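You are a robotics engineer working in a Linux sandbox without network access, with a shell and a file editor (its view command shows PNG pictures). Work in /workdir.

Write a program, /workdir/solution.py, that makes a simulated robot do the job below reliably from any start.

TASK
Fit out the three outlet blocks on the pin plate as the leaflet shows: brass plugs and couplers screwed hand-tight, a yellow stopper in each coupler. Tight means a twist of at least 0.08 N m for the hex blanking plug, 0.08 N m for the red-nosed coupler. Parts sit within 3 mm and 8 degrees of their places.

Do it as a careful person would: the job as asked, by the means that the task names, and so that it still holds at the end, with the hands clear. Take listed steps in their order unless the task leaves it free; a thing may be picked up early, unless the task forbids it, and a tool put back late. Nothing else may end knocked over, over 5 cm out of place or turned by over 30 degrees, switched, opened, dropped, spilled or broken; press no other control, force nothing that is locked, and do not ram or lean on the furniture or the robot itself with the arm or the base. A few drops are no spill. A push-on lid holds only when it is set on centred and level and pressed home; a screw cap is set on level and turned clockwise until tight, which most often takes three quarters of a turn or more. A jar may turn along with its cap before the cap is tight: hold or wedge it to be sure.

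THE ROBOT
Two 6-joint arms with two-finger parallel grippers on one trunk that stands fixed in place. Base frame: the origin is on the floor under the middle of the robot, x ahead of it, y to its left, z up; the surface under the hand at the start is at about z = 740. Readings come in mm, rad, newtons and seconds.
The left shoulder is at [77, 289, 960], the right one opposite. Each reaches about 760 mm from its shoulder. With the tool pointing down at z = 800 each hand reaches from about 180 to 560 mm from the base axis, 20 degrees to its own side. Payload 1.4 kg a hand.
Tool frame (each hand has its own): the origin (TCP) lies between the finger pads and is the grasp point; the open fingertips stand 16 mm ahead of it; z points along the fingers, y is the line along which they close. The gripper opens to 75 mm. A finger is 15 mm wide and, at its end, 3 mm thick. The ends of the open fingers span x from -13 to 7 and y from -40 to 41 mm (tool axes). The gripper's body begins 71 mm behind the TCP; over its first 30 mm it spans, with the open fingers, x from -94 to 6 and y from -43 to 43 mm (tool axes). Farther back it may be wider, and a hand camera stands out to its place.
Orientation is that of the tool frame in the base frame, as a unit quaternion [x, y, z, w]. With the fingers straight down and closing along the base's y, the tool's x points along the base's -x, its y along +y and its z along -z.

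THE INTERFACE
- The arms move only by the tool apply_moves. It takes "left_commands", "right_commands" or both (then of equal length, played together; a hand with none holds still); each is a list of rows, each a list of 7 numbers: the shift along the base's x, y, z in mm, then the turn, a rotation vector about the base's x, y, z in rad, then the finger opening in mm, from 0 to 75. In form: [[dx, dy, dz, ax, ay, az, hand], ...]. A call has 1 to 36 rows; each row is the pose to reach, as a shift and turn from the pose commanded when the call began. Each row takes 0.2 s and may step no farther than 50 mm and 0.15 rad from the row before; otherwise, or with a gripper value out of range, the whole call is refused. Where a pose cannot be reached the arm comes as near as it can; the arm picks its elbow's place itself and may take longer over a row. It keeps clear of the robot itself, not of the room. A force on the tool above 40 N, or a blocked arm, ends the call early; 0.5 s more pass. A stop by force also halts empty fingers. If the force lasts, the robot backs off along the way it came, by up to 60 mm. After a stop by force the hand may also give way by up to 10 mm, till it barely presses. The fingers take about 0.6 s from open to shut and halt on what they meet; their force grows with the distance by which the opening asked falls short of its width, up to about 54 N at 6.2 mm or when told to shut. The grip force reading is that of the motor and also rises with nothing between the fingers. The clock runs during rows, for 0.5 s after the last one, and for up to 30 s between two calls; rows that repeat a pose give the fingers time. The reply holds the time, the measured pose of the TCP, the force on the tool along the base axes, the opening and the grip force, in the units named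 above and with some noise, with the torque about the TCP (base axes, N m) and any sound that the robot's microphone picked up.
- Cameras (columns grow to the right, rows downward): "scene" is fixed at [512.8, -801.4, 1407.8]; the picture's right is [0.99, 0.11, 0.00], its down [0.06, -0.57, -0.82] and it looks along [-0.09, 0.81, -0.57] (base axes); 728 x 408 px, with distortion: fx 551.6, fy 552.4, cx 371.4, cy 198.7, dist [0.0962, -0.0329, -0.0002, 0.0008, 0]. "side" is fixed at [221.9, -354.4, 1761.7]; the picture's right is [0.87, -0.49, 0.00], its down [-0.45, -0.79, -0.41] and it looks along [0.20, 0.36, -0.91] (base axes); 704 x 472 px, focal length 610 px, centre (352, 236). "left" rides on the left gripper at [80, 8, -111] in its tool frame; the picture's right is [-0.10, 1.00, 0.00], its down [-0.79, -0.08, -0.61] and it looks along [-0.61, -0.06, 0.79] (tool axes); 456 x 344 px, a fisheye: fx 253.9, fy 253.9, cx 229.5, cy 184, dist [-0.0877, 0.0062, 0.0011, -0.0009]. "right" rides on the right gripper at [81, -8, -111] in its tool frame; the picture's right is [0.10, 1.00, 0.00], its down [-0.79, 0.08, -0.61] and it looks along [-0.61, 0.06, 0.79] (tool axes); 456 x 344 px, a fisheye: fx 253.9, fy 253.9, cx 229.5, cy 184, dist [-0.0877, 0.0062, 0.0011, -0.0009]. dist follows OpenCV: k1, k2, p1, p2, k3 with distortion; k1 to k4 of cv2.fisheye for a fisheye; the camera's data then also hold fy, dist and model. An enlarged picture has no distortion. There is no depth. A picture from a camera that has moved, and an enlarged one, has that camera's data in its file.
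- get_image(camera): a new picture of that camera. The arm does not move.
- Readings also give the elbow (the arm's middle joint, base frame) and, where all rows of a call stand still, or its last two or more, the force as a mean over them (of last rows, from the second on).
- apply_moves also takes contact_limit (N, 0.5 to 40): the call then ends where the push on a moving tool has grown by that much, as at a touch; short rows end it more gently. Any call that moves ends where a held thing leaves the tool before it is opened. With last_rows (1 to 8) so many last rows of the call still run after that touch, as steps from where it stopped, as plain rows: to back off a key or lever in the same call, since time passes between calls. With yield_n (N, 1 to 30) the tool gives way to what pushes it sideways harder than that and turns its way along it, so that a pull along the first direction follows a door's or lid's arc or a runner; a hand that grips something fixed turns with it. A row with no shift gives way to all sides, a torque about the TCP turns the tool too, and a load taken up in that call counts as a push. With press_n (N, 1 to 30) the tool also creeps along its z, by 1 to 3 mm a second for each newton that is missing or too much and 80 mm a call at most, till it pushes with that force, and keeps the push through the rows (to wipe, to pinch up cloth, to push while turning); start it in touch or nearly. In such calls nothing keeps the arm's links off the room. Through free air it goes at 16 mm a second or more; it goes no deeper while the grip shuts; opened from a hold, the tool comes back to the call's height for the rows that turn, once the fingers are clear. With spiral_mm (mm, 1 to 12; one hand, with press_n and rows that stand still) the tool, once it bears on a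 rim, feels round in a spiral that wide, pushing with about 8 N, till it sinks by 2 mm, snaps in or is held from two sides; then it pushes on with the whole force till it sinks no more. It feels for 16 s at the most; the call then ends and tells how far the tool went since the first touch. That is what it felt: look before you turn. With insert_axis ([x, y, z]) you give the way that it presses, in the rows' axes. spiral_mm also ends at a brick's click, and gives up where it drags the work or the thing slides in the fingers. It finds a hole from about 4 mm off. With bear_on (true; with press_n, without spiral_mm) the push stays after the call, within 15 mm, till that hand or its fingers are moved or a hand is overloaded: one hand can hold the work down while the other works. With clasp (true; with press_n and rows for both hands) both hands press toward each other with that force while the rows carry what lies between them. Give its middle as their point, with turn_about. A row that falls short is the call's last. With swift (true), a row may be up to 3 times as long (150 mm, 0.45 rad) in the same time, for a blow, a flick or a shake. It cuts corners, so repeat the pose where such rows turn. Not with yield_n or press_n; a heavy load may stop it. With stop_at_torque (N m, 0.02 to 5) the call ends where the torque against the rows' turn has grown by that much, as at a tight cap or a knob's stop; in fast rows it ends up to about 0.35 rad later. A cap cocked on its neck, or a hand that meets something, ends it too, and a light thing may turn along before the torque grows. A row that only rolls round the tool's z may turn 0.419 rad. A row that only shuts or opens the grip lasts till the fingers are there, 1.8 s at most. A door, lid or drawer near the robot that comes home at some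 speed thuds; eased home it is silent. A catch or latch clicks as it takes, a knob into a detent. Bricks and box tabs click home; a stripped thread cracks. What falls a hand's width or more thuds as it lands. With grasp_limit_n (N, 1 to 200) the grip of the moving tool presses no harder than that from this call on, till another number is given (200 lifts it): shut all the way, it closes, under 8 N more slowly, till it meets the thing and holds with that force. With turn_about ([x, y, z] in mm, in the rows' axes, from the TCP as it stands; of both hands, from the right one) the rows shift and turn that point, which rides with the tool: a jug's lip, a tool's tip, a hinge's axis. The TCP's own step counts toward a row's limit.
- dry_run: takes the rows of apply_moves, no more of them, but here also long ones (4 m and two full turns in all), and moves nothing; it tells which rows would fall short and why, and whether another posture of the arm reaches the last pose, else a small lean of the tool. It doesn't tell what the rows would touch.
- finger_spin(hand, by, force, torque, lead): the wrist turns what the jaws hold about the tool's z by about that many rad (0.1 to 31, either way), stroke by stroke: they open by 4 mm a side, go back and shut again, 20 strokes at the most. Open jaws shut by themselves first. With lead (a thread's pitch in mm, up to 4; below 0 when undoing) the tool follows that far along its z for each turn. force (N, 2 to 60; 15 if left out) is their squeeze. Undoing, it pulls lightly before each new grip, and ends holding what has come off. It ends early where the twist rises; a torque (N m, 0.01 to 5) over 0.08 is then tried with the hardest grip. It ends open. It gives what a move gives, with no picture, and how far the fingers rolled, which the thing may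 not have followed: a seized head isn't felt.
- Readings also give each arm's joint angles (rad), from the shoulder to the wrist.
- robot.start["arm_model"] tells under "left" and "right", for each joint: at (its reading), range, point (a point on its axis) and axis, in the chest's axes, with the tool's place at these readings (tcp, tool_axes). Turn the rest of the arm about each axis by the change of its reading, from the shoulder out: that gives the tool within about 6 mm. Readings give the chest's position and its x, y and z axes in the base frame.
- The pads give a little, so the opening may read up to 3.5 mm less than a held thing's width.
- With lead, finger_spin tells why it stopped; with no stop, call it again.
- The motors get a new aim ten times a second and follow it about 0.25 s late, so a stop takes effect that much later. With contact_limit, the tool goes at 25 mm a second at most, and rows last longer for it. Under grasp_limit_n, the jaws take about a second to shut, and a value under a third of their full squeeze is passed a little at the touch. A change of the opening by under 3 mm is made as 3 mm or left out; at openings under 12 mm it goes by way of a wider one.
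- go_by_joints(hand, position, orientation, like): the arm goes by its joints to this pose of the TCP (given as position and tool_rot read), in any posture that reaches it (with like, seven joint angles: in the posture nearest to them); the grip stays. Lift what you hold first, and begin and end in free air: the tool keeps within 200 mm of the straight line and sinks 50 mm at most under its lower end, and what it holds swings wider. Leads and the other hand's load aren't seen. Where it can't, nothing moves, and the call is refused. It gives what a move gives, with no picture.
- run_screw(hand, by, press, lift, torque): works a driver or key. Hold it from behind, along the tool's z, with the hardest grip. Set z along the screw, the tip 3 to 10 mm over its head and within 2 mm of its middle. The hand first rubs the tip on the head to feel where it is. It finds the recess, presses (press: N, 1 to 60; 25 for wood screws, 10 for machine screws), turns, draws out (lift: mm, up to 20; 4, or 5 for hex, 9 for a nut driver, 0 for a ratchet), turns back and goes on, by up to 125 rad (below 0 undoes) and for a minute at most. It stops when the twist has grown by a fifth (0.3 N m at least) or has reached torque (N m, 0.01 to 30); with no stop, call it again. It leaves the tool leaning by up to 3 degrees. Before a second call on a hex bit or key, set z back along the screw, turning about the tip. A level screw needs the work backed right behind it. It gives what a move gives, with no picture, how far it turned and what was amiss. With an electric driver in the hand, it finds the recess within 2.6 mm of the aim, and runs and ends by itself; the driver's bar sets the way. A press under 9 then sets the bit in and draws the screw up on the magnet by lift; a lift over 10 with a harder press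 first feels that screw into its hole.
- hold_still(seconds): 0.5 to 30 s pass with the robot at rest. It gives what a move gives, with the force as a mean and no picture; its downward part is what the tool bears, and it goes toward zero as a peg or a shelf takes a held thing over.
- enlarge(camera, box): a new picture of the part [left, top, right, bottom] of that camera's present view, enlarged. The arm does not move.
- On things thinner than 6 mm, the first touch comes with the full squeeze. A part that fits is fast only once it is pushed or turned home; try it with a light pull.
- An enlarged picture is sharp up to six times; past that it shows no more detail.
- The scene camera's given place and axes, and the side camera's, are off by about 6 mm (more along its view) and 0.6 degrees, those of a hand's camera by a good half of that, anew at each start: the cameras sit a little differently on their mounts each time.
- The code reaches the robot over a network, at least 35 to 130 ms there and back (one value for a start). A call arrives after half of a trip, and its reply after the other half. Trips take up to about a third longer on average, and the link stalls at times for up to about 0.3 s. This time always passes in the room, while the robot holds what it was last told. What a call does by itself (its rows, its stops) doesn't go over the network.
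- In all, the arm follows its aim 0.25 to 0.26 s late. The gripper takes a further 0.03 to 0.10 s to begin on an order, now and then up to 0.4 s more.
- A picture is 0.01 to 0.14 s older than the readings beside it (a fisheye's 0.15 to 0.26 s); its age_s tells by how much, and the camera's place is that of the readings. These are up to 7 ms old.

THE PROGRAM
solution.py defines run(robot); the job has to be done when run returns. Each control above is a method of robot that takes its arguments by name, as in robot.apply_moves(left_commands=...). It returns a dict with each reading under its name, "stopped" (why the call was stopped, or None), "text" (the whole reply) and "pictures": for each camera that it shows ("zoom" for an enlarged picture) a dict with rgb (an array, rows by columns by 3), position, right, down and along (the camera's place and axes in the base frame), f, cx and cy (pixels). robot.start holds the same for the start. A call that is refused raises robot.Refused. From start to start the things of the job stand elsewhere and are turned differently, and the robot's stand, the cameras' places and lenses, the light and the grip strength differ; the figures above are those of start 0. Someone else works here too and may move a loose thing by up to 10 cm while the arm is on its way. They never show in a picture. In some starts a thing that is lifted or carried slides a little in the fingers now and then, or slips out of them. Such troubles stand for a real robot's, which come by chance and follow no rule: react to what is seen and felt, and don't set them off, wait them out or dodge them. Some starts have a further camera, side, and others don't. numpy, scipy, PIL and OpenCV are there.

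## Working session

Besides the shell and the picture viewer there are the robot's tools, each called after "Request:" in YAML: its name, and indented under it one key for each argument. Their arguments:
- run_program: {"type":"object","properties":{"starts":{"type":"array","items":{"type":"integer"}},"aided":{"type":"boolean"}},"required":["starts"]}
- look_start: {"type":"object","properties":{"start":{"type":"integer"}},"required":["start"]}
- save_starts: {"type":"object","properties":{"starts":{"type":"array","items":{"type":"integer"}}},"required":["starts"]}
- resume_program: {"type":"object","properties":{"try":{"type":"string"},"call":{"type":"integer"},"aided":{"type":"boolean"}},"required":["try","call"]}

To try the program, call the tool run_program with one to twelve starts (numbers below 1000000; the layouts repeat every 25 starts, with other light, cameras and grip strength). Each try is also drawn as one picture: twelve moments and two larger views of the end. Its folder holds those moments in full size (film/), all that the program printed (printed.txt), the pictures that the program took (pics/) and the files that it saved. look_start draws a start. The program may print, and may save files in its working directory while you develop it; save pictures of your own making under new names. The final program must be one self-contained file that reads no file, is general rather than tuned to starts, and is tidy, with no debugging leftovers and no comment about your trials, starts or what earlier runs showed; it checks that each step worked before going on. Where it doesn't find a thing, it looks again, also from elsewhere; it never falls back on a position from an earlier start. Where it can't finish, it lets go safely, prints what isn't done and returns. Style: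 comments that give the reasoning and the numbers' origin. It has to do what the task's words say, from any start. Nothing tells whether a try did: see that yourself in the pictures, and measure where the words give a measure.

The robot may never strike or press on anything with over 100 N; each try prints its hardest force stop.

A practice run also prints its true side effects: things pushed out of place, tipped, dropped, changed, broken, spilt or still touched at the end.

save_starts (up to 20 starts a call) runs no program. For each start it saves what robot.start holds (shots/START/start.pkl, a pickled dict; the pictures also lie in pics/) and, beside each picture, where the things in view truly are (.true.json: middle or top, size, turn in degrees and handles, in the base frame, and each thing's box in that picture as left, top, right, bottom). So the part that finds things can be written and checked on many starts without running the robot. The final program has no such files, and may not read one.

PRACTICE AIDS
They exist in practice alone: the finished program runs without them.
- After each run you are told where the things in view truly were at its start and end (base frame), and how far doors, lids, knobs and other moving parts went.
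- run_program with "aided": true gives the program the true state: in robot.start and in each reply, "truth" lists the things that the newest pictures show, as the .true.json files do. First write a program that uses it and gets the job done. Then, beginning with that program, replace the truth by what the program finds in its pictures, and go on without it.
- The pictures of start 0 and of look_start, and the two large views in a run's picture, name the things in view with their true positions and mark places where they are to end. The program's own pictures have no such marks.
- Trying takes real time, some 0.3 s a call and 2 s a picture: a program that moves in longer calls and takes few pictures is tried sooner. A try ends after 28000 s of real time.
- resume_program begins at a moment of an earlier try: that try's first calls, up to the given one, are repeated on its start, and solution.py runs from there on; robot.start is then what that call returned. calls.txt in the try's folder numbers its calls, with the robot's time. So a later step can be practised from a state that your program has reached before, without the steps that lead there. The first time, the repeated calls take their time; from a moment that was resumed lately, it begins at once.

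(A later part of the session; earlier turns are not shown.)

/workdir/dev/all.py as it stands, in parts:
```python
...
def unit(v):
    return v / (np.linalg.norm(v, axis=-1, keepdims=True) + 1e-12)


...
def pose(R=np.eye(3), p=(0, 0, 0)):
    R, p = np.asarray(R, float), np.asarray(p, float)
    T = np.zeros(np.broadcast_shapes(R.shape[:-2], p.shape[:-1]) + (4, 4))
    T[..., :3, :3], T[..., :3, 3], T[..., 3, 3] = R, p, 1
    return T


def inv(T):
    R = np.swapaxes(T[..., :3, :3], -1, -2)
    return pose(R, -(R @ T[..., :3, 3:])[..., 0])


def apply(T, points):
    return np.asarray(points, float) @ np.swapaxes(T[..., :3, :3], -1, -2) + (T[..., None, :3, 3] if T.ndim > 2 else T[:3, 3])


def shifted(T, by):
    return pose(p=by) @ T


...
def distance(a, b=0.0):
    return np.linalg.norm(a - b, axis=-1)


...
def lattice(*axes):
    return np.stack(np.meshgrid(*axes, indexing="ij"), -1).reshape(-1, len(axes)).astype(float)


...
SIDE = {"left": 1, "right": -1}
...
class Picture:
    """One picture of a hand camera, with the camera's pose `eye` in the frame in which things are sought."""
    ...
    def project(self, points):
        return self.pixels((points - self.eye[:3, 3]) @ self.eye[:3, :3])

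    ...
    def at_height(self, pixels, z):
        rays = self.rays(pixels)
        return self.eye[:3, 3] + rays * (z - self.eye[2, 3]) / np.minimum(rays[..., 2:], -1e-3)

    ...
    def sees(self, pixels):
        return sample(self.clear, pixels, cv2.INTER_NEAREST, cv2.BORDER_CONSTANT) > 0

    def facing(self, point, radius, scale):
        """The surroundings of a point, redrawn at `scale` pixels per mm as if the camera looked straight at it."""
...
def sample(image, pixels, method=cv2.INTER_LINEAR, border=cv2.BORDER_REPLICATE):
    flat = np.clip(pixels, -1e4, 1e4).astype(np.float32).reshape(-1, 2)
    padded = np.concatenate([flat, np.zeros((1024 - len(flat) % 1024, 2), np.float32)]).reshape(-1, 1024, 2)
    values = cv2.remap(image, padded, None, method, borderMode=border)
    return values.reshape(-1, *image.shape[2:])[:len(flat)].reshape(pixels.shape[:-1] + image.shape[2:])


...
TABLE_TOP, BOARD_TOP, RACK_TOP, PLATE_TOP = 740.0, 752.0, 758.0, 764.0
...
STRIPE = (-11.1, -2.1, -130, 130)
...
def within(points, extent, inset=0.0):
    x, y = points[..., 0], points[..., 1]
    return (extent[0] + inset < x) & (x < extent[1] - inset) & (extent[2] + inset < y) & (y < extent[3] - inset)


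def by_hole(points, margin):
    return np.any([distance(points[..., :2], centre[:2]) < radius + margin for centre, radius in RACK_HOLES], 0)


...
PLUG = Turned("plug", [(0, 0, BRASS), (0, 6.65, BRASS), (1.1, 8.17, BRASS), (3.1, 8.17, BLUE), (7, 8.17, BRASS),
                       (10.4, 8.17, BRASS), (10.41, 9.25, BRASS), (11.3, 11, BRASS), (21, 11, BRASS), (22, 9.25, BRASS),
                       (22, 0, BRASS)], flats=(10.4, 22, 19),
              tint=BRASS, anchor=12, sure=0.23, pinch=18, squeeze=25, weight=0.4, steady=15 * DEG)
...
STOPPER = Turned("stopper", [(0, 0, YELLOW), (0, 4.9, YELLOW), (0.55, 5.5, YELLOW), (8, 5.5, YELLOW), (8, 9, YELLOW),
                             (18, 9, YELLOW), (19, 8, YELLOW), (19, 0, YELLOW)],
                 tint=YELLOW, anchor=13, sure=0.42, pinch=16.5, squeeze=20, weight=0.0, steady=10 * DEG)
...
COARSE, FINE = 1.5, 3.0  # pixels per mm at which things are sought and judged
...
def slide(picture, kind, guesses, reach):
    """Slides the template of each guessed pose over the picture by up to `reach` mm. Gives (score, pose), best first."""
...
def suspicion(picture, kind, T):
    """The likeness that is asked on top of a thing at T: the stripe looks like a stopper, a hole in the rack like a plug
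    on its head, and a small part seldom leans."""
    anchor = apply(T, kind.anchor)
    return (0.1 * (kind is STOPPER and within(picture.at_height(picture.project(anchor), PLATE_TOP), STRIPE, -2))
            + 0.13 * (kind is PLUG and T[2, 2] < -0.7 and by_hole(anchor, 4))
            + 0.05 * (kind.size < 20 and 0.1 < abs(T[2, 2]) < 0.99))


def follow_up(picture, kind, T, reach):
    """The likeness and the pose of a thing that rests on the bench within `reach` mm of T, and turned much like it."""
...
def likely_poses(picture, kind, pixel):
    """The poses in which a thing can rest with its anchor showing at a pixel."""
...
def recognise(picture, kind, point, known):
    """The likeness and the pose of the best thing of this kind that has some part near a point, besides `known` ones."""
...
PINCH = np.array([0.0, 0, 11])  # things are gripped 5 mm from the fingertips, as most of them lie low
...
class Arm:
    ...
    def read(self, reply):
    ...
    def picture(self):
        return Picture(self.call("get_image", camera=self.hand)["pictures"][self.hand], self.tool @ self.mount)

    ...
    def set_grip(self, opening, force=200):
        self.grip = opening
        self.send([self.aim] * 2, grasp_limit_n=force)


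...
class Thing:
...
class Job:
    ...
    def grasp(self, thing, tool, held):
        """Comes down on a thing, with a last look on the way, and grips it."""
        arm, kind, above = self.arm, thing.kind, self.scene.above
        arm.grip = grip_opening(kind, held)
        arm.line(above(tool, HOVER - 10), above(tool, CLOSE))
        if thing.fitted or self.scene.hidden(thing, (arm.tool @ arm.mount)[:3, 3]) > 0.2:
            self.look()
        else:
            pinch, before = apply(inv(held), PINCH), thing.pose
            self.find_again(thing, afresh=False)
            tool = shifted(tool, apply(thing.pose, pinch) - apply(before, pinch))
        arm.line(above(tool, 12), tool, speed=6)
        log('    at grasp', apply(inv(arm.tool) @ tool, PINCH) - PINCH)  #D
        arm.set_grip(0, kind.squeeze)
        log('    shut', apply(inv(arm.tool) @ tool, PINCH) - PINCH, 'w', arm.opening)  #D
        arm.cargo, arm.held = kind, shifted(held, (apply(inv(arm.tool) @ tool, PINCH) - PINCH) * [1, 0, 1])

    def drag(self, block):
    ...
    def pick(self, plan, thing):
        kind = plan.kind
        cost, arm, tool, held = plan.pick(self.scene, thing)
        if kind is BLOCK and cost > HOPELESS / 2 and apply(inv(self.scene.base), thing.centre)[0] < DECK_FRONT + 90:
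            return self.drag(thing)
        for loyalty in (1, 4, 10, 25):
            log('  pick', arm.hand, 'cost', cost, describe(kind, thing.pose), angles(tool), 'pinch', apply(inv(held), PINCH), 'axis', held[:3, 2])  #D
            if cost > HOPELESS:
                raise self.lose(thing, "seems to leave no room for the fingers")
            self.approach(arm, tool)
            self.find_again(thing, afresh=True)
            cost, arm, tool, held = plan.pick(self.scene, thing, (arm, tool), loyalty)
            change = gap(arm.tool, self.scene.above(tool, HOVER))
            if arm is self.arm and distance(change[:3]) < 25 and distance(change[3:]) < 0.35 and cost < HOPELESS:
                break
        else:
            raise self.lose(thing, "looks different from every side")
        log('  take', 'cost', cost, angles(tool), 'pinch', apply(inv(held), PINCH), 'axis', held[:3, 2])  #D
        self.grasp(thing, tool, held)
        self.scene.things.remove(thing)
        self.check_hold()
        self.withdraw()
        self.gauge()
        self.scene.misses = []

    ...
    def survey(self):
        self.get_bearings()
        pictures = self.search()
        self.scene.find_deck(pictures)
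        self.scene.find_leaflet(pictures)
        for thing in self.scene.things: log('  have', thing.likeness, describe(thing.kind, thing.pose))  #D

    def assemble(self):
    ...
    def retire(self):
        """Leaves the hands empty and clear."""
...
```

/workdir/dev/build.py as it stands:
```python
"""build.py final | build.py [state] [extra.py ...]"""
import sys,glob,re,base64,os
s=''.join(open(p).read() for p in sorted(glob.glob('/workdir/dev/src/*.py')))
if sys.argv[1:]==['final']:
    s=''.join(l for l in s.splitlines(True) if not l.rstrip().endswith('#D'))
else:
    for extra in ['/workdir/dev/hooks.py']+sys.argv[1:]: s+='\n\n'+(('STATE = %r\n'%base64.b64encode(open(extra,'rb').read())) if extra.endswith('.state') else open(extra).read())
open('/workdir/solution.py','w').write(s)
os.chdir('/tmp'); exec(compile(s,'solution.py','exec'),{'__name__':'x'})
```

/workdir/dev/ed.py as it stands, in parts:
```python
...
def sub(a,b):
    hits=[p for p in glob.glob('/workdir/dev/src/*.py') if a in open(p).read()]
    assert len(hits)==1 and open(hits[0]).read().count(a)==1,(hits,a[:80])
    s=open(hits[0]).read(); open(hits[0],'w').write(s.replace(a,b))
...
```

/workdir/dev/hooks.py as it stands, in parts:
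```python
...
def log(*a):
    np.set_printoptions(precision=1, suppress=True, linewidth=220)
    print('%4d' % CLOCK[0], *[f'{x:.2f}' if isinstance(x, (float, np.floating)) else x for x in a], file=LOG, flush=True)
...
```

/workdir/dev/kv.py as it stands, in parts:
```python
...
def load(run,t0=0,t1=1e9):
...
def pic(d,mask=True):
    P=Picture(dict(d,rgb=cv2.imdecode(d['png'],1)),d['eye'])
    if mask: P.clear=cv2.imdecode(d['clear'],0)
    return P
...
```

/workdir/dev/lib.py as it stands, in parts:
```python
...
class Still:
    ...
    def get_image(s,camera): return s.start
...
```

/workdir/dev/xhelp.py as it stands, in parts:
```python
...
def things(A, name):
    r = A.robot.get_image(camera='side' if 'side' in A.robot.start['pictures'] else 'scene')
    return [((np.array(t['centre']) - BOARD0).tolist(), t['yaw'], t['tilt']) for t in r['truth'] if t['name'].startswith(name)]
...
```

View /tmp/kv.png

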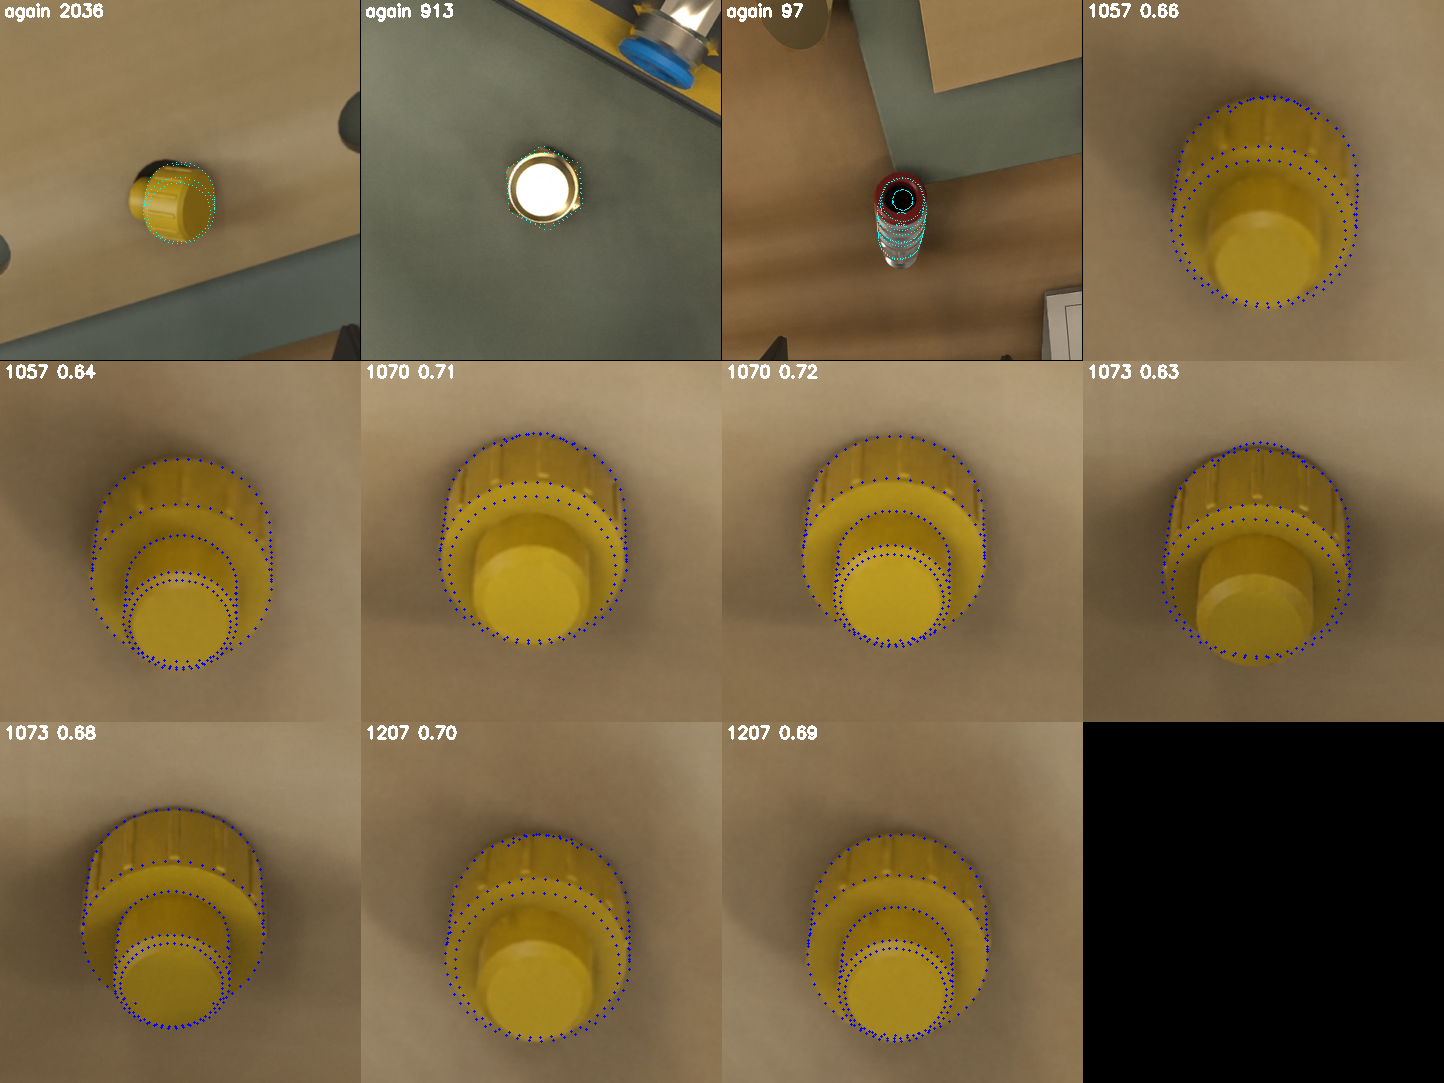

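```bash
cd /workdir && cat > dev/h4.py <<'E'
__name__='x'; exec(open('/workdir/dev/kv.py').read())
D=pickle.load(open('/tmp/again.pkl','rb'))
def tilt(T): return np.degrees(np.arccos(np.clip(T[2,2],-1,1)))
def mottle(P,T,r=5.5):
    face=lattice(np.linspace(-r,r,12),np.linspace(-r,r,12),[STOPPER.length]); face=face[distance(face[:,:2])<r+.5]
    Q=P.facing(apply(T,STOPPER.centre),STOPPER.size+3,COARSE)
    px=Q.project(apply(T,face)); v=sample(Q.shades[...,0],px); ok=Q.sees(px)
    if ok.sum()<10: return np.nan
    return np.std(v[ok]-face[ok]@np.linalg.lstsq(face[ok],v[ok],rcond=None)[0])
def both(P,pt):
    r=[]
    for T in list(likely_poses(P,STOPPER,P.project(pt)))[:2]:
        c,T=slide(P,STOPPER,[T],11)[0]; r.append(follow_up(P,STOPPER,T,4))
    return r[0][0],r[1][0],mottle(P,r[0][1]),mottle(P,r[0][1],4.5),np.degrees(np.arccos(-unit(pt-P.eye[:3,3])[2])),distance(pt,P.eye[:3,3])
S=[d for d in D if d['kind']=='stopper' and d['true']['tilt']<10]
U=np.array([both(pic(d),apply(d['found'],STOPPER.anchor)) for d in S])
print('upright',len(U)); print(np.nanpercentile(np.c_[U[:,0],U[:,0]-U[:,1],100*U[:,2:4],U[:,4:]],[0,1,5,50,95,99,100],axis=0))
for i in np.argsort(-U[:,2])[:6]: print(S[i]['run'],S[i]['t'],U[i]*[1,1,100,100,1,1])
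for i in np.argsort(U[:,0]-U[:,1])[:6]: print(S[i]['run'],S[i]['t'],U[i]*[1,1,100,100,1,1])
print('on head')
for n,data,eye,clear,pt in pickle.load(open('/tmp/h1.pkl','rb')):
    P=Picture(data,eye); P.clear=clear; print(n,np.array(both(P,pt))*[1,1,100,100,1,1])
E
time python3 dev/h4.py
```

```text
upright 422
[[  0.4    0.19   0.11   0.09   2.83 154.87]
 [  0.44   0.27   0.15   0.14   9.87 157.17]
 [  0.53   0.3    0.24   0.21  18.14 159.67]
 [  0.74   0.36   0.55   0.46  37.36 190.45]
 [  0.79   0.43   1.59   1.27  53.04 210.04]
 [  0.8    0.46   2.29   1.85  65.8  213.76]
 [  0.81   0.51   3.37   2.15  68.49 225.42]]
034_start75 1787.5 [  0.79   0.45   3.37   2.1   23.81 170.55]
038_start96 1709.4 [  0.76   0.45   2.71   2.04  26.4  171.17]
039_start119 1649.3 [  0.75   0.43   2.7    2.02  26.26 163.43]
034_start76 1721.2 [  0.73   0.4    2.47   2.15  37.63 170.8 ]
034_start83 1660.2 [  0.74   0.46   2.31   1.81  13.72 207.99]
034_start79 1928.0 [  0.78   0.46   2.22   1.87  27.89 165.25]
038_start93 1933.1 [  0.43   0.25   0.88   0.77  53.61 163.69]
039_start118 1921.9 [  0.43   0.23   1.05   0.99  53.91 166.03]
030_start68 1792.5 [  0.4    0.17   0.84   0.7   53.69 157.88]
040_start108 1769.9 [  0.71   0.47   0.83   0.59  15.7  199.5 ]
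040_start115 1905.3 [  0.72   0.45   0.49   0.46  32.9  202.18]
038_start92 1902.5 [  0.75   0.48   0.58   0.48  29.1  201.26]
on head
1018 [  0.66   0.65   5.9    4.82  31.42 214.17]
1021 [  0.65   0.66   5.59   5.15  38.9  283.36]
1022 [  0.64   0.67   5.81   5.37  38.73 282.71]
1023 [  0.64   0.66   5.56   5.13  38.81 283.01]
1024 [  0.48   0.5    3.14   2.68  38.92 283.47]
1025 [  0.63   0.68   5.86   5.47  38.58 282.12]
1026 [  0.64   0.68   5.76   5.21  38.63 282.31]
1050 [  0.66   0.64   6.1    4.87  30.03 284.82]
1051 [  0.65   0.64   6.03   5.11  30.15 285.15]
1056 [  0.68   0.63   5.68   4.81  30.32 285.65]
1057 [  0.66   0.64   5.98   4.99  30.09 285.  ]
1065 [  0.69   0.68   4.58   3.44  18.77 259.32]
1066 [  0.27   0.24    nan    nan  18.76 259.31]
1070 [  0.71   0.72   6.76   5.45  28.68 212.41]
1073 [  0.63   0.68   6.79   4.67  35.15 172.73]
1194 [  0.5    0.27   2.07   1.42  33.37 238.76]
1204 [  0.72   0.7    5.64   4.8   23.41 215.88]
1207 [  0.7    0.69   5.83   4.63  27.09 209.51]
1210 [  0.6    0.62   4.74   4.09  34.94 171.67]
1433 [  0.59   0.48   1.1    1.04  28.13 235.9 ]
1443 [  0.7    0.71   6.21   5.    21.19 221.36]
1446 [  0.73   0.7    5.89   4.86  26.96 210.5 ]
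1449 [  0.61   0.62   4.79   4.25  34.49 172.28]
1563 [  0.54   0.27   1.32   0.9   31.83 239.23]
1573 [  0.71   0.74   6.23   5.26  21.78 219.44]
1576 [  0.7    0.7    5.76   4.84  26.56 209.07]
1579 [  0.6    0.62   4.75   4.03  34.96 171.14]
1695 [  0.56   0.46   1.37   1.06  29.62 236.  ]
1705 [  0.71   0.7    5.85   4.87  22.22 217.63]
real	0m45.968s
user	0m46.878s
sys	0m2.368s
```

```bash
cd /workdir && cat dev/ed.py && cat > /tmp/e.py <<'E'
exec(open('/workdir/dev/ed.py').read())
sub('''    on its head, and a small part seldom leans."""
    anchor = apply(T, kind.anchor)
    return (0.1 * (kind is STOPPER and within(picture.at_height(picture.project(anchor), PLATE_TOP), STRIPE, -2))
            + 0.13 * (kind is PLUG and T[2, 2] < -0.7 and by_hole(anchor, 4))
            + 0.05 * (kind.size < 20 and 0.1 < abs(T[2, 2]) < 0.99))
''','''    on its head, and a small part seldom leans. Less is asked of a stopper on its head: it has an upright one's outline,
    and its stem, yellow on yellow, hardly shows."""
    anchor = apply(T, kind.anchor)
    return (0.1 * (kind is STOPPER and within(picture.at_height(picture.project(anchor), PLATE_TOP), STRIPE, -2))
            + 0.13 * (kind is PLUG and T[2, 2] < -0.7 and by_hole(anchor, 4))
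            + 0.05 * (kind.size < 20 and 0.1 < abs(T[2, 2]) < 0.99)
            - 0.12 * (kind is STOPPER and T[2, 2] < -0.99))
''')
sub('''        arm.set_grip(0, kind.squeeze)
        log('    shut', apply(inv(arm.tool) @ tool, PINCH) - PINCH, 'w', arm.opening)  #D
        arm.cargo, arm.held = kind, shifted(held, (apply(inv(arm.tool) @ tool, PINCH) - PINCH) * [1, 0, 1])
''','''        # It counts as held from now on, since even a grip that is cut short may have caught it.
        arm.cargo, arm.held = kind, held
        if not thing.fitted:
            self.scene.things.remove(thing)
        arm.set_grip(0, kind.squeeze)
        log('    shut', apply(inv(arm.tool) @ tool, PINCH) - PINCH, 'w', arm.opening)  #D
        arm.held = shifted(held, (apply(inv(arm.tool) @ tool, PINCH) - PINCH) * [1, 0, 1])
''')
sub('''        self.grasp(thing, tool, held)
        self.scene.things.remove(thing)
''','''        self.grasp(thing, tool, held)
''')
E
python3 /tmp/e.py
cat > dev/h5.py <<'E'
__name__='x'; exec(open('/workdir/dev/kv.py').read())
import collections,os
def tilt(T): return np.degrees(np.arccos(np.clip(T[2,2],-1,1)))
C=collections.Counter()
def one(d,at,run):
    P=pic(d); s,T=recognise(P,STOPPER,at,[])
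    if s<0: return
    c=apply(T,STOPPER.centre); ts=[t for t in d['truth'] if t['name'][:4]=='yell' and distance(np.array(t['centre'])-d['board'],c)<20]
    key=(d['tag'],int(round(ts[0]['tilt']/90)*90) if ts else -1,int(round(tilt(T)/90)*90),bool(s>STOPPER.sure)); C[key]+=1
    if key[2]==180 and s>0.38: print(run,d['t'],key,round(s,2),c,flush=True)
for run in sorted(os.listdir('/workdir/runs')):
    if run[:3] not in sys.argv[1:]: continue
    for d in load(run):
        if d.get('board') is None: continue
        if d['tag']=='scan': one(d,d['at'],run)
        if d['tag']=='again' and d['kind']=='stopper': one(d,apply(d['was'],STOPPER.centre),run)
for k in sorted(C): print(k,C[k])
E
(OMP_NUM_THREADS=1 python3 dev/h5.py 034 038 > /tmp/a.txt &  OMP_NUM_THREADS=1 python3 dev/h5.py 039 040 > /tmp/b.txt; wait); cat /tmp/a.txt /tmp/b.txt | tail -70
```

```text
import glob
def sub(a,b):
    hits=[p for p in glob.glob('/workdir/dev/src/*.py') if a in open(p).read()]
    assert len(hits)==1 and open(hits[0]).read().count(a)==1,(hits,a[:80])
    s=open(hits[0]).read(); open(hits[0],'w').write(s.replace(a,b))
def between(start,end,b):
    """replaces from start up to (not including) end"""
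    hits=[p for p in glob.glob('/workdir/dev/src/*.py') if start in open(p).read()]
    assert len(hits)==1 and open(hits[0]).read().count(start)==1,(hits,start[:80])
    s=open(hits[0]).read(); i=s.index(start); j=len(s) if end is None else s.index(end,i+len(start)); open(hits[0],'w').write(s[:i]+b+s[j:])
('again', -1, 90, False) 1
('again', 0, 0, True) 182
('again', 0, 90, False) 1
('again', 90, 90, True) 10
('scan', -1, 0, False) 1
('scan', -1, 90, False) 193
('scan', -1, 90, True) 2
('scan', -1, 180, False) 22
('scan', 0, 0, True) 116
('scan', 90, 90, True) 3
('again', 0, 0, True) 184
('again', 0, 90, False) 1
('again', 0, 90, True) 1
('again', 90, 90, True) 10
('scan', -1, 90, False) 107
('scan', -1, 180, False) 12
('scan', 0, 0, True) 88
('scan', 0, 90, False) 1
('scan', 0, 90, True) 1
('scan', 90, 90, True) 2
```

```bash
cd /workdir && cat > dev/s9.py <<'E'
STATE = None
def resume(robot):
    robot.start = dict(robot.start, pictures={h: robot.r.get_image(camera=h)['pictures'][h] for h in SIDE})
    job = Job(robot)
    for slot in job.slots[:11]:
        slot.thing = Thing(slot.kind, slot.home, 1, fitted=True); slot.thing.home = slot.done = slot.driven = True
        job.scene.things.append(slot.thing)
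    job.slot = job.slots[11]
    job.survey(); job.assemble(); job.retire()
    print([slot.done for slot in job.slots]); log('END')
E
python3 dev/build.py dev/s9.py; sed -n 946,951p runs/044_start1007/calls.txt
```

```text
946 1797.3 s apply_moves
947 1798.5 s apply_moves
948 1801.1 s apply_moves
949 1801.1 s get_image
950 1801.3 s enlarge
951 1807.2 s apply_moves
```

Request:
resume_program:
  try: "044_start1007"
  call: 948

```text
start 1007: the program ran to its end; ended at 1825 s after 17 calls; force stops 1, the hardest at 40 N; side effects: none; picture: runs/045_start1007/film.png
truly, at the start (base frame, mm): twin-port outlet block middle [468.0, 185.0, 765.0], turned 0.0 degrees; yellow dust stopper middle [264.0, -204.0, 761.0], turned 162.0 degrees; twin-port outlet block middle [468.0, 272.0, 765.0], turned 0.0 degrees; yellow dust stopper middle [265.0, -135.0, 761.0], turned -1.0 degrees; twin-port outlet block middle [303.0, 281.0, 765.0], turned 86.0 degrees; yellow dust stopper middle [310.0, -300.0, 761.0], turned -90.0 degrees; hex blanking plug middle [587.0, -196.0, 751.0], turned 108.0 degrees; red-nosed coupler middle [575.0, -26.0, 750.0], turned 114.0 degrees; hex blanking plug middle [539.0, -240.0, 763.0], turned -138.0 degrees; red-nosed coupler middle [551.0, -138.0, 760.0], turned 94.0 degrees; hex blanking plug middle [543.0, -311.0, 763.0], turned -150.0 degrees; red-nosed coupler middle [480.0, -300.0, 777.0], turned -90.0 degrees; outlet parts board middle [395.0, -15.0, 749.0], turned -90.0 degrees; pin plate middle [437.0, -15.0, 762.0], turned -90.0 degrees
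truly, at the end (base frame, mm): twin-port outlet block middle [434.0, -15.0, 776.0], turned -1.0 degrees; yellow dust stopper middle [465.0, -15.0, 833.0], turned 143.0 degrees; twin-port outlet block middle [434.0, -100.0, 776.0], turned -1.0 degrees; yellow dust stopper middle [466.0, 70.0, 833.0], turned 49.0 degrees; twin-port outlet block middle [434.0, 70.0, 776.0], turned -1.0 degrees; yellow dust stopper middle [352.0, -295.0, 767.0], turned -61.0 degrees; hex blanking plug middle [426.0, -100.0, 792.0], turned 14.0 degrees; red-nosed coupler middle [466.0, -100.0, 807.0], turned -82.0 degrees; hex blanking plug middle [425.0, 70.0, 792.0], turned 105.0 degrees; red-nosed coupler middle [465.0, -16.0, 807.0], turned -166.0 degrees; hex blanking plug middle [425.0, -15.0, 792.0], turned 14.0 degrees; red-nosed coupler middle [465.0, 70.0, 807.0], turned -131.0 degrees; outlet parts board middle [395.0, -15.0, 749.0], turned -90.0 degrees; pin plate middle [437.0, -15.0, 762.0], turned -90.0 degrees; outlet block leaflet middle [731.0, -63.0, 873.0], turned -95.0 degrees
crash
```

```bash
cd /workdir; cat runs/045_start1007/log.txt | cut -c1-220 | tail -30
```

```text
   0 true board None
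1806       swept right q [-33.   1.  98.  81.  91. -32.] short [-0.1  0.7  0.5 -0.7 -0.6 -0.2] t 1806.00
1809       swept left q [26. 17. 90. 73. 90. 25.] short [ 0.   0.1 -0.2  0.1  0.4  0.2] t 1809.80
1809   fingers 94 0.96 [ 0.3 -0.4 -3.1]
1809   fingers 83 0.85 [-0.2  0.1  0.3]
1809   board []
1812       swept left q [ 18.  12.  96.  72.  90. -10.] short [-0.  -0.  -0.1  0.1  0.1 -0.2] t 1812.60
1812   board []
1815       swept left q [34. 37. 61. 82. 90. 34.] short [ 0.1 -0.  -0.2  0.3 -0.5  0.1] t 1815.30
1815   board []
1818       swept left q [46. 29. 74. 78. 90. 11.] short [ 0.3 -0.4  0.2 -0.2  0.4  0.2] t 1818.20
1818   board []
1822       swept left q [12. 26. 77. 77. 90. 35.] short [-0.1  0.1 -0.2  0.3 -0.5  0.1] t 1822.00
1822   board []
1825       swept left q [45. 42. 51. 85. 90. 63.] short [ 0.  -0.3  1.   0.9  0.1  0.1] t 1825.30
1825   board []
1825 CRASH Traceback (most recent call last):
  File "solution.py", line 2224, in run
    try: (resume(Spy(robot)) if 'STATE' in globals() else _run(robot))
          ~~~~~~^^^^^^^^^^^^
  File "solution.py", line 2241, in resume
    job.survey(); job.assemble(); job.retire()
    ~~~~~~~~~~^^
  File "solution.py", line 2113, in survey
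    self.get_bearings()
    ~~~~~~~~~~~~~~~~~^^
  File "solution.py", line 1542, in get_bearings
    raise Trouble("the board was not found")
<run_path>.Trouble: the board was not found
```

```bash
cd /workdir && grep -n -A28 '^def board_guesses' dev/src/30_bench.py | tail -12; cat >> dev/s9.py <<'E'
def board_guesses(picture): return [pose(p=(395 + x, -15 + y, 0)) for x in (-15, 0, 15) for y in (-15, 0, 15)]
E
python3 dev/build.py dev/s9.py
```

```text
75-        points = picture.at_height(np.argwhere(labels == label)[:, ::-1], PLATE_TOP)
76-        middle = points.mean(0)
77-        along = np.linalg.svd(points - middle, full_matrices=False)[2][0]
78-        length = np.ptp(points @ along)
79-        if not 80 < length < 340:
80-            continue
81-        middle = middle + along * (np.max((points - middle) @ along) - length / 2)
82-        inwards = min((np.cross(along, Z), np.cross(Z, along)),
83-                      key=lambda way: np.median(sample(picture.shades, picture.project(points + 25 * way))))
84-        spare = max(0, STRIPE[3] - length / 2)
85-        for slide in np.unique([-spare, 0, spare]):
86-            yield pose(rot(heading(inwards) * Z), (middle + slide * along) * [1, 1, 0]) @ pose(p=-np.mean(STRIPE[:2]) * X)
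```

Request:
resume_program:
  try: "044_start1007"
  call: 948

```text
start 1007: the program ran to its end; ended at 2042 s after 169 calls; force stops 0; side effects: none; picture: runs/046_start1007/film.png
truly, at the start (base frame, mm): twin-port outlet block middle [468.0, 185.0, 765.0], turned 0.0 degrees; yellow dust stopper middle [264.0, -204.0, 761.0], turned 162.0 degrees; twin-port outlet block middle [468.0, 272.0, 765.0], turned 0.0 degrees; yellow dust stopper middle [265.0, -135.0, 761.0], turned -1.0 degrees; twin-port outlet block middle [303.0, 281.0, 765.0], turned 86.0 degrees; yellow dust stopper middle [310.0, -300.0, 761.0], turned -90.0 degrees; hex blanking plug middle [587.0, -196.0, 751.0], turned 108.0 degrees; red-nosed coupler middle [575.0, -26.0, 750.0], turned 114.0 degrees; hex blanking plug middle [539.0, -240.0, 763.0], turned -138.0 degrees; red-nosed coupler middle [551.0, -138.0, 760.0], turned 94.0 degrees; hex blanking plug middle [543.0, -311.0, 763.0], turned -150.0 degrees; red-nosed coupler middle [480.0, -300.0, 777.0], turned -90.0 degrees; outlet parts board middle [395.0, -15.0, 749.0], turned -90.0 degrees; pin plate middle [437.0, -15.0, 762.0], turned -90.0 degrees
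truly, at the end (base frame, mm): twin-port outlet block middle [434.0, -15.0, 776.0], turned -1.0 degrees; yellow dust stopper middle [465.0, -15.0, 833.0], turned 143.0 degrees; twin-port outlet block middle [434.0, -100.0, 776.0], turned -1.0 degrees; yellow dust stopper middle [466.0, 70.0, 833.0], turned 49.0 degrees; twin-port outlet block middle [434.0, 70.0, 776.0], turned -1.0 degrees; yellow dust stopper middle [465.0, -101.0, 833.0], turned -122.0 degrees; hex blanking plug middle [425.0, -100.0, 792.0], turned 14.0 degrees; red-nosed coupler middle [465.0, -101.0, 807.0], turned -82.0 degrees; hex blanking plug middle [425.0, 70.0, 792.0], turned 105.0 degrees; red-nosed coupler middle [465.0, -16.0, 807.0], turned -166.0 degrees; hex blanking plug middle [425.0, -15.0, 792.0], turned 14.0 degrees; red-nosed coupler middle [465.0, 70.0, 807.0], turned -131.0 degrees
With the stopper of the right outlet: a stopper is no longer where it was.
[True, True, True, True, True, True, True, True, True, True, True, True]
```

```bash
cd /workdir && grep -v -e swept -e locate -e travel -e ' view' -e slide runs/046_start1007/log.txt | cut -c1-200 | sed -n 8,70p
```

```text
1821     scan 0.17 stopper at [  -4.1 -125.9  774. ] tilt 86 dir -3 
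1821     scan 0.35 plug at [ -43.8 -278.3  766.2] tilt 5 dir 12 
1821     scan 0.78 stopper at [ -43.8 -280.2  768.4] tilt 180 dir -5 
1821     scan 0.14 plug at [  -2.5 -174.6  765.2] tilt 162 dir 156 
1832     scan 0.18 stopper at [-18.9 122.7 766.7] tilt 179 dir -11 
1838     scan 0.15 plug at [   0.  -231.2  765.1] tilt 178 dir -1 
1854     scan 0.15 plug at [  74.3 -216.7  766.5] tilt 89 dir 126 
1862   search over, missing []
1862   deck 66 0.73 moved -11.65 base [-394.9    4.     0. ] yaw -0.09
1862   leaflet 20.20 [234. -40. 740.] -6.00
1862   have 1 block at [ 37.9  85.  776.5] tilt 0 dir 0 
1862   have 1 block at [ 37.9   0.  776.5] tilt 0 dir 0 
1862   have 1 block at [ 37.9 -85.  776.5] tilt 0 dir 0 
1862   have 1 plug at [ 29.8  85.  793. ] tilt 0 dir 0 
1862   have 1 plug at [ 29.8   0.  793. ] tilt 0 dir 0 
1862   have 1 plug at [ 29.8 -85.  793. ] tilt 0 dir 0 
1862   have 1 coupler at [ 70.   85.  807.1] tilt 0 dir 0 
1862   have 1 coupler at [ 70.    0.  807.1] tilt 0 dir 0 
1862   have 1 coupler at [ 70.  -85.  807.1] tilt 0 dir 0 
1862   have 1 stopper at [ 70.   85.  833.7] tilt 0 dir 0 
1862   have 1 stopper at [ 70.    0.  833.7] tilt 0 dir 0 
1862   have 0.78 stopper at [ -43.8 -280.2  768.4] tilt 180 dir -5 
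1862 checkpoint slot11 after call 48
1862 SLOT 11 the stopper of the right outlet
1862   pick right cost 8.54 stopper at [ -43.8 -280.2  768.4] tilt 180 dir -5  yaw 115 lean -35 cant -0 pinch [-0.  0. 12.] axis [-0.6  0.   0.8]
1877     again [np.float64(0.65), np.float64(0.65)] stopper at [ -43.8 -280.4  768.8] tilt 180 dir 12  moved [-0.  -0.3  0.3]
1877   take cost 8.33 yaw 117 lean -35 cant -0 pinch [-0.  0. 12.] axis [-0.6  0.   0.8]
1880     again [np.float64(-0.03)] stopper at [ -45.8 -284.9  767.8] tilt 180 dir -4  moved [-2.  -4.4 -1. ]
1880 TROUBLE a stopper is no longer where it was 
1887     scan 0.14 plug at [  85.2 -174.8  767. ] tilt 87 dir 62 
1887     scan 0.22 plug at [  30.4 -254.7  769.3] tilt 179 dir -16 
1887     scan 0.77 stopper at [  32.5 -249.1  767.8] tilt 178 dir -9 
1895     scan 0.24 stopper at [ -10.7 -125.2  772.5] tilt 91 dir -7 
1895   search over, missing []
1895   pick right cost 8.80 stopper at [  32.5 -249.1  767.8] tilt 178 dir -9  yaw -99 lean -30 cant 0 pinch [ 0.   0.  11.8] axis [-0.5  0.   0.9]
1909     again [np.float64(0.72), np.float64(0.72)] stopper at [  32.8 -248.7  767.9] tilt 178 dir 1  moved [0.3 0.4 0.1]
1909   take cost 8.71 yaw -104 lean -30 cant 0 pinch [ 0.   0.  11.8] axis [-0.5  0.   0.9]
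1912     again [np.float64(0.64)] stopper at [  32.7 -248.6  768.3] tilt 179 dir 11  moved [-0.1  0.1  0.4]
1915     at grasp [-1.2 -0.7  0.8]
1917     shut [-0.5  1.5 -0.2] w 16.70
1920     gauge [0.52, 0.47, 0.35] shift [ 0.  -0.2 -0. ] turn [-0. -0. -0.] pinch [ 0.2 -0.5 11.8] w 16.70 stopper at [  32.  -247.7  837.6] tilt 179 dir -15 
1920   release cost 7.69 fit inf
1927     gauge [0.48, 0.44, 0.41] shift [ 0.1 -0.1  0.1] turn [-0.  -0.1 -0. ] pinch [ 0.2 -0.4 11.7] w 16.70 stopper at [ -56.1 -257.7  838.8] tilt 96 dir -61 
1927   put stopper at [ -56.  -258.   767.7] tilt 95 dir -60  yaw -60 lean 55 cant -0
1930       bolder 62 0.24
1934     down [-0.9 -1.4 -0.5] [ 0.3 -0.2 -0.9]
1940     again [np.float64(0.68), np.float64(0.68)] stopper at [ -56.9 -258.1  767.3] tilt 90 dir -59  moved [-0.8  1.6  0.3]
1940   pick right cost 3.43 stopper at [ -56.9 -258.1  767.3] tilt 90 dir -59  yaw -59 lean -30 cant -0 pinch [ 0.   0.  15.2] axis [-0.9  0.  -0.5]
1949     again [np.float64(0.6), np.float64(0.6)] stopper at [ -56.4 -257.9  768. ] tilt 90 dir -59  moved [0.5 0.2 0.6]
1949   take cost 3.29 yaw -59 lean -30 cant -0 pinch [ 0.   0.  15.2] axis [-0.9  0.  -0.5]
1952     again [np.float64(0.61)] stopper at [ -56.5 -257.9  768.1] tilt 90 dir -59  moved [-0.1  0.   0.1]
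1954     at grasp [-0.7  0.4  0.5]
1957     shut [-1.2  1.5 -1.7] w 16.70
1960     gauge [0.6, 0.56, 0.48] shift [ 1.1 -0.   0.6] turn [ 0.  0. -0.] pinch [ 0.  -0.9 14.7] w 16.70 stopper at [ -58.  -257.5  837.6] tilt 90 dir -59 
1960   release cost 2.95 fit 24.63
1971     gauge [0.63, 0.59, 0.48] shift [0. 0. 0.] turn [ 0.  0. -0.] pinch [ 0.  -0.9 14.7] w 16.70 stopper at [  41.9 -244.4  835.5] tilt 1 dir 165 
1971   put stopper at [  42.  -244.   767.5] tilt 0 dir 165  yaw 75 lean 60 cant 0
1973       bolder 114 0.30
1977     down [-1.  -0.7 -0.3] [ 0.   0.1 -0.2]
1984     again [np.float64(0.68), np.float64(0.67)] stopper at [  41.1 -242.1  766.9] tilt 1 dir 170  moved [ 0.6  2.7 -0.6]
1984   pick right cost 0.11 stopper at [  41.1 -242.1  766.9] tilt 1 dir 170  yaw 5 lean 10 cant 0 pinch [ 0.  -0.  16.5] axis [-0.2  0.  -1. ]
1992     again [np.float64(0.75), np.float64(0.74)] stopper at [  40.6 -243.5  767.4] tilt 0 dir 166  moved [-0.6 -1.4  0.6]
1992   take cost 0.11 yaw 1 lean 10 cant -0 pinch [ 0.  -0.  16.5] axis [-0.2  0.  -1. ]
```

```bash
cd /workdir && cp -r dev/src dev/src_047 && python3 dev/build.py final && cp solution.py dev/final_047.py && diff dev/final_044.py solution.py; ls /tmp/u.py && python3 /tmp/u.py; grep -c -e 'log(' -e '#D' solution.py; grep -n -e 'log(' solution.py
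```

```text
725c725,726
<     on its head, and a small part seldom leans."""
---
>     on its head, and a small part seldom leans. Less is asked of a stopper on its head: it has an upright one's outline,
>     and its stem, yellow on yellow, hardly shows."""
729c730,731
<             + 0.05 * (kind.size < 20 and 0.1 < abs(T[2, 2]) < 0.99))
---
>             + 0.05 * (kind.size < 20 and 0.1 < abs(T[2, 2]) < 0.99)
>             - 0.12 * (kind is STOPPER and T[2, 2] < -0.99))
1720a1723,1726
>         # It counts as held from now on, since even a grip that is cut short may have caught it.
>         arm.cargo, arm.held = kind, held
>         if not thing.fitted:
>             self.scene.things.remove(thing)
1722c1728
<         arm.cargo, arm.held = kind, shifted(held, (apply(inv(arm.tool) @ tool, PINCH) - PINCH) * [1, 0, 1])
---
>         arm.held = shifted(held, (apply(inv(arm.tool) @ tool, PINCH) - PINCH) * [1, 0, 1])
1765d1770
<         self.scene.things.remove(thing)
/tmp/u.py
attrs never read set()
undefined call {'refusal'}
undefined attempt {'trouble'}
1
183:    return np.log(np.asarray(rgb, np.float32) + 8)
```

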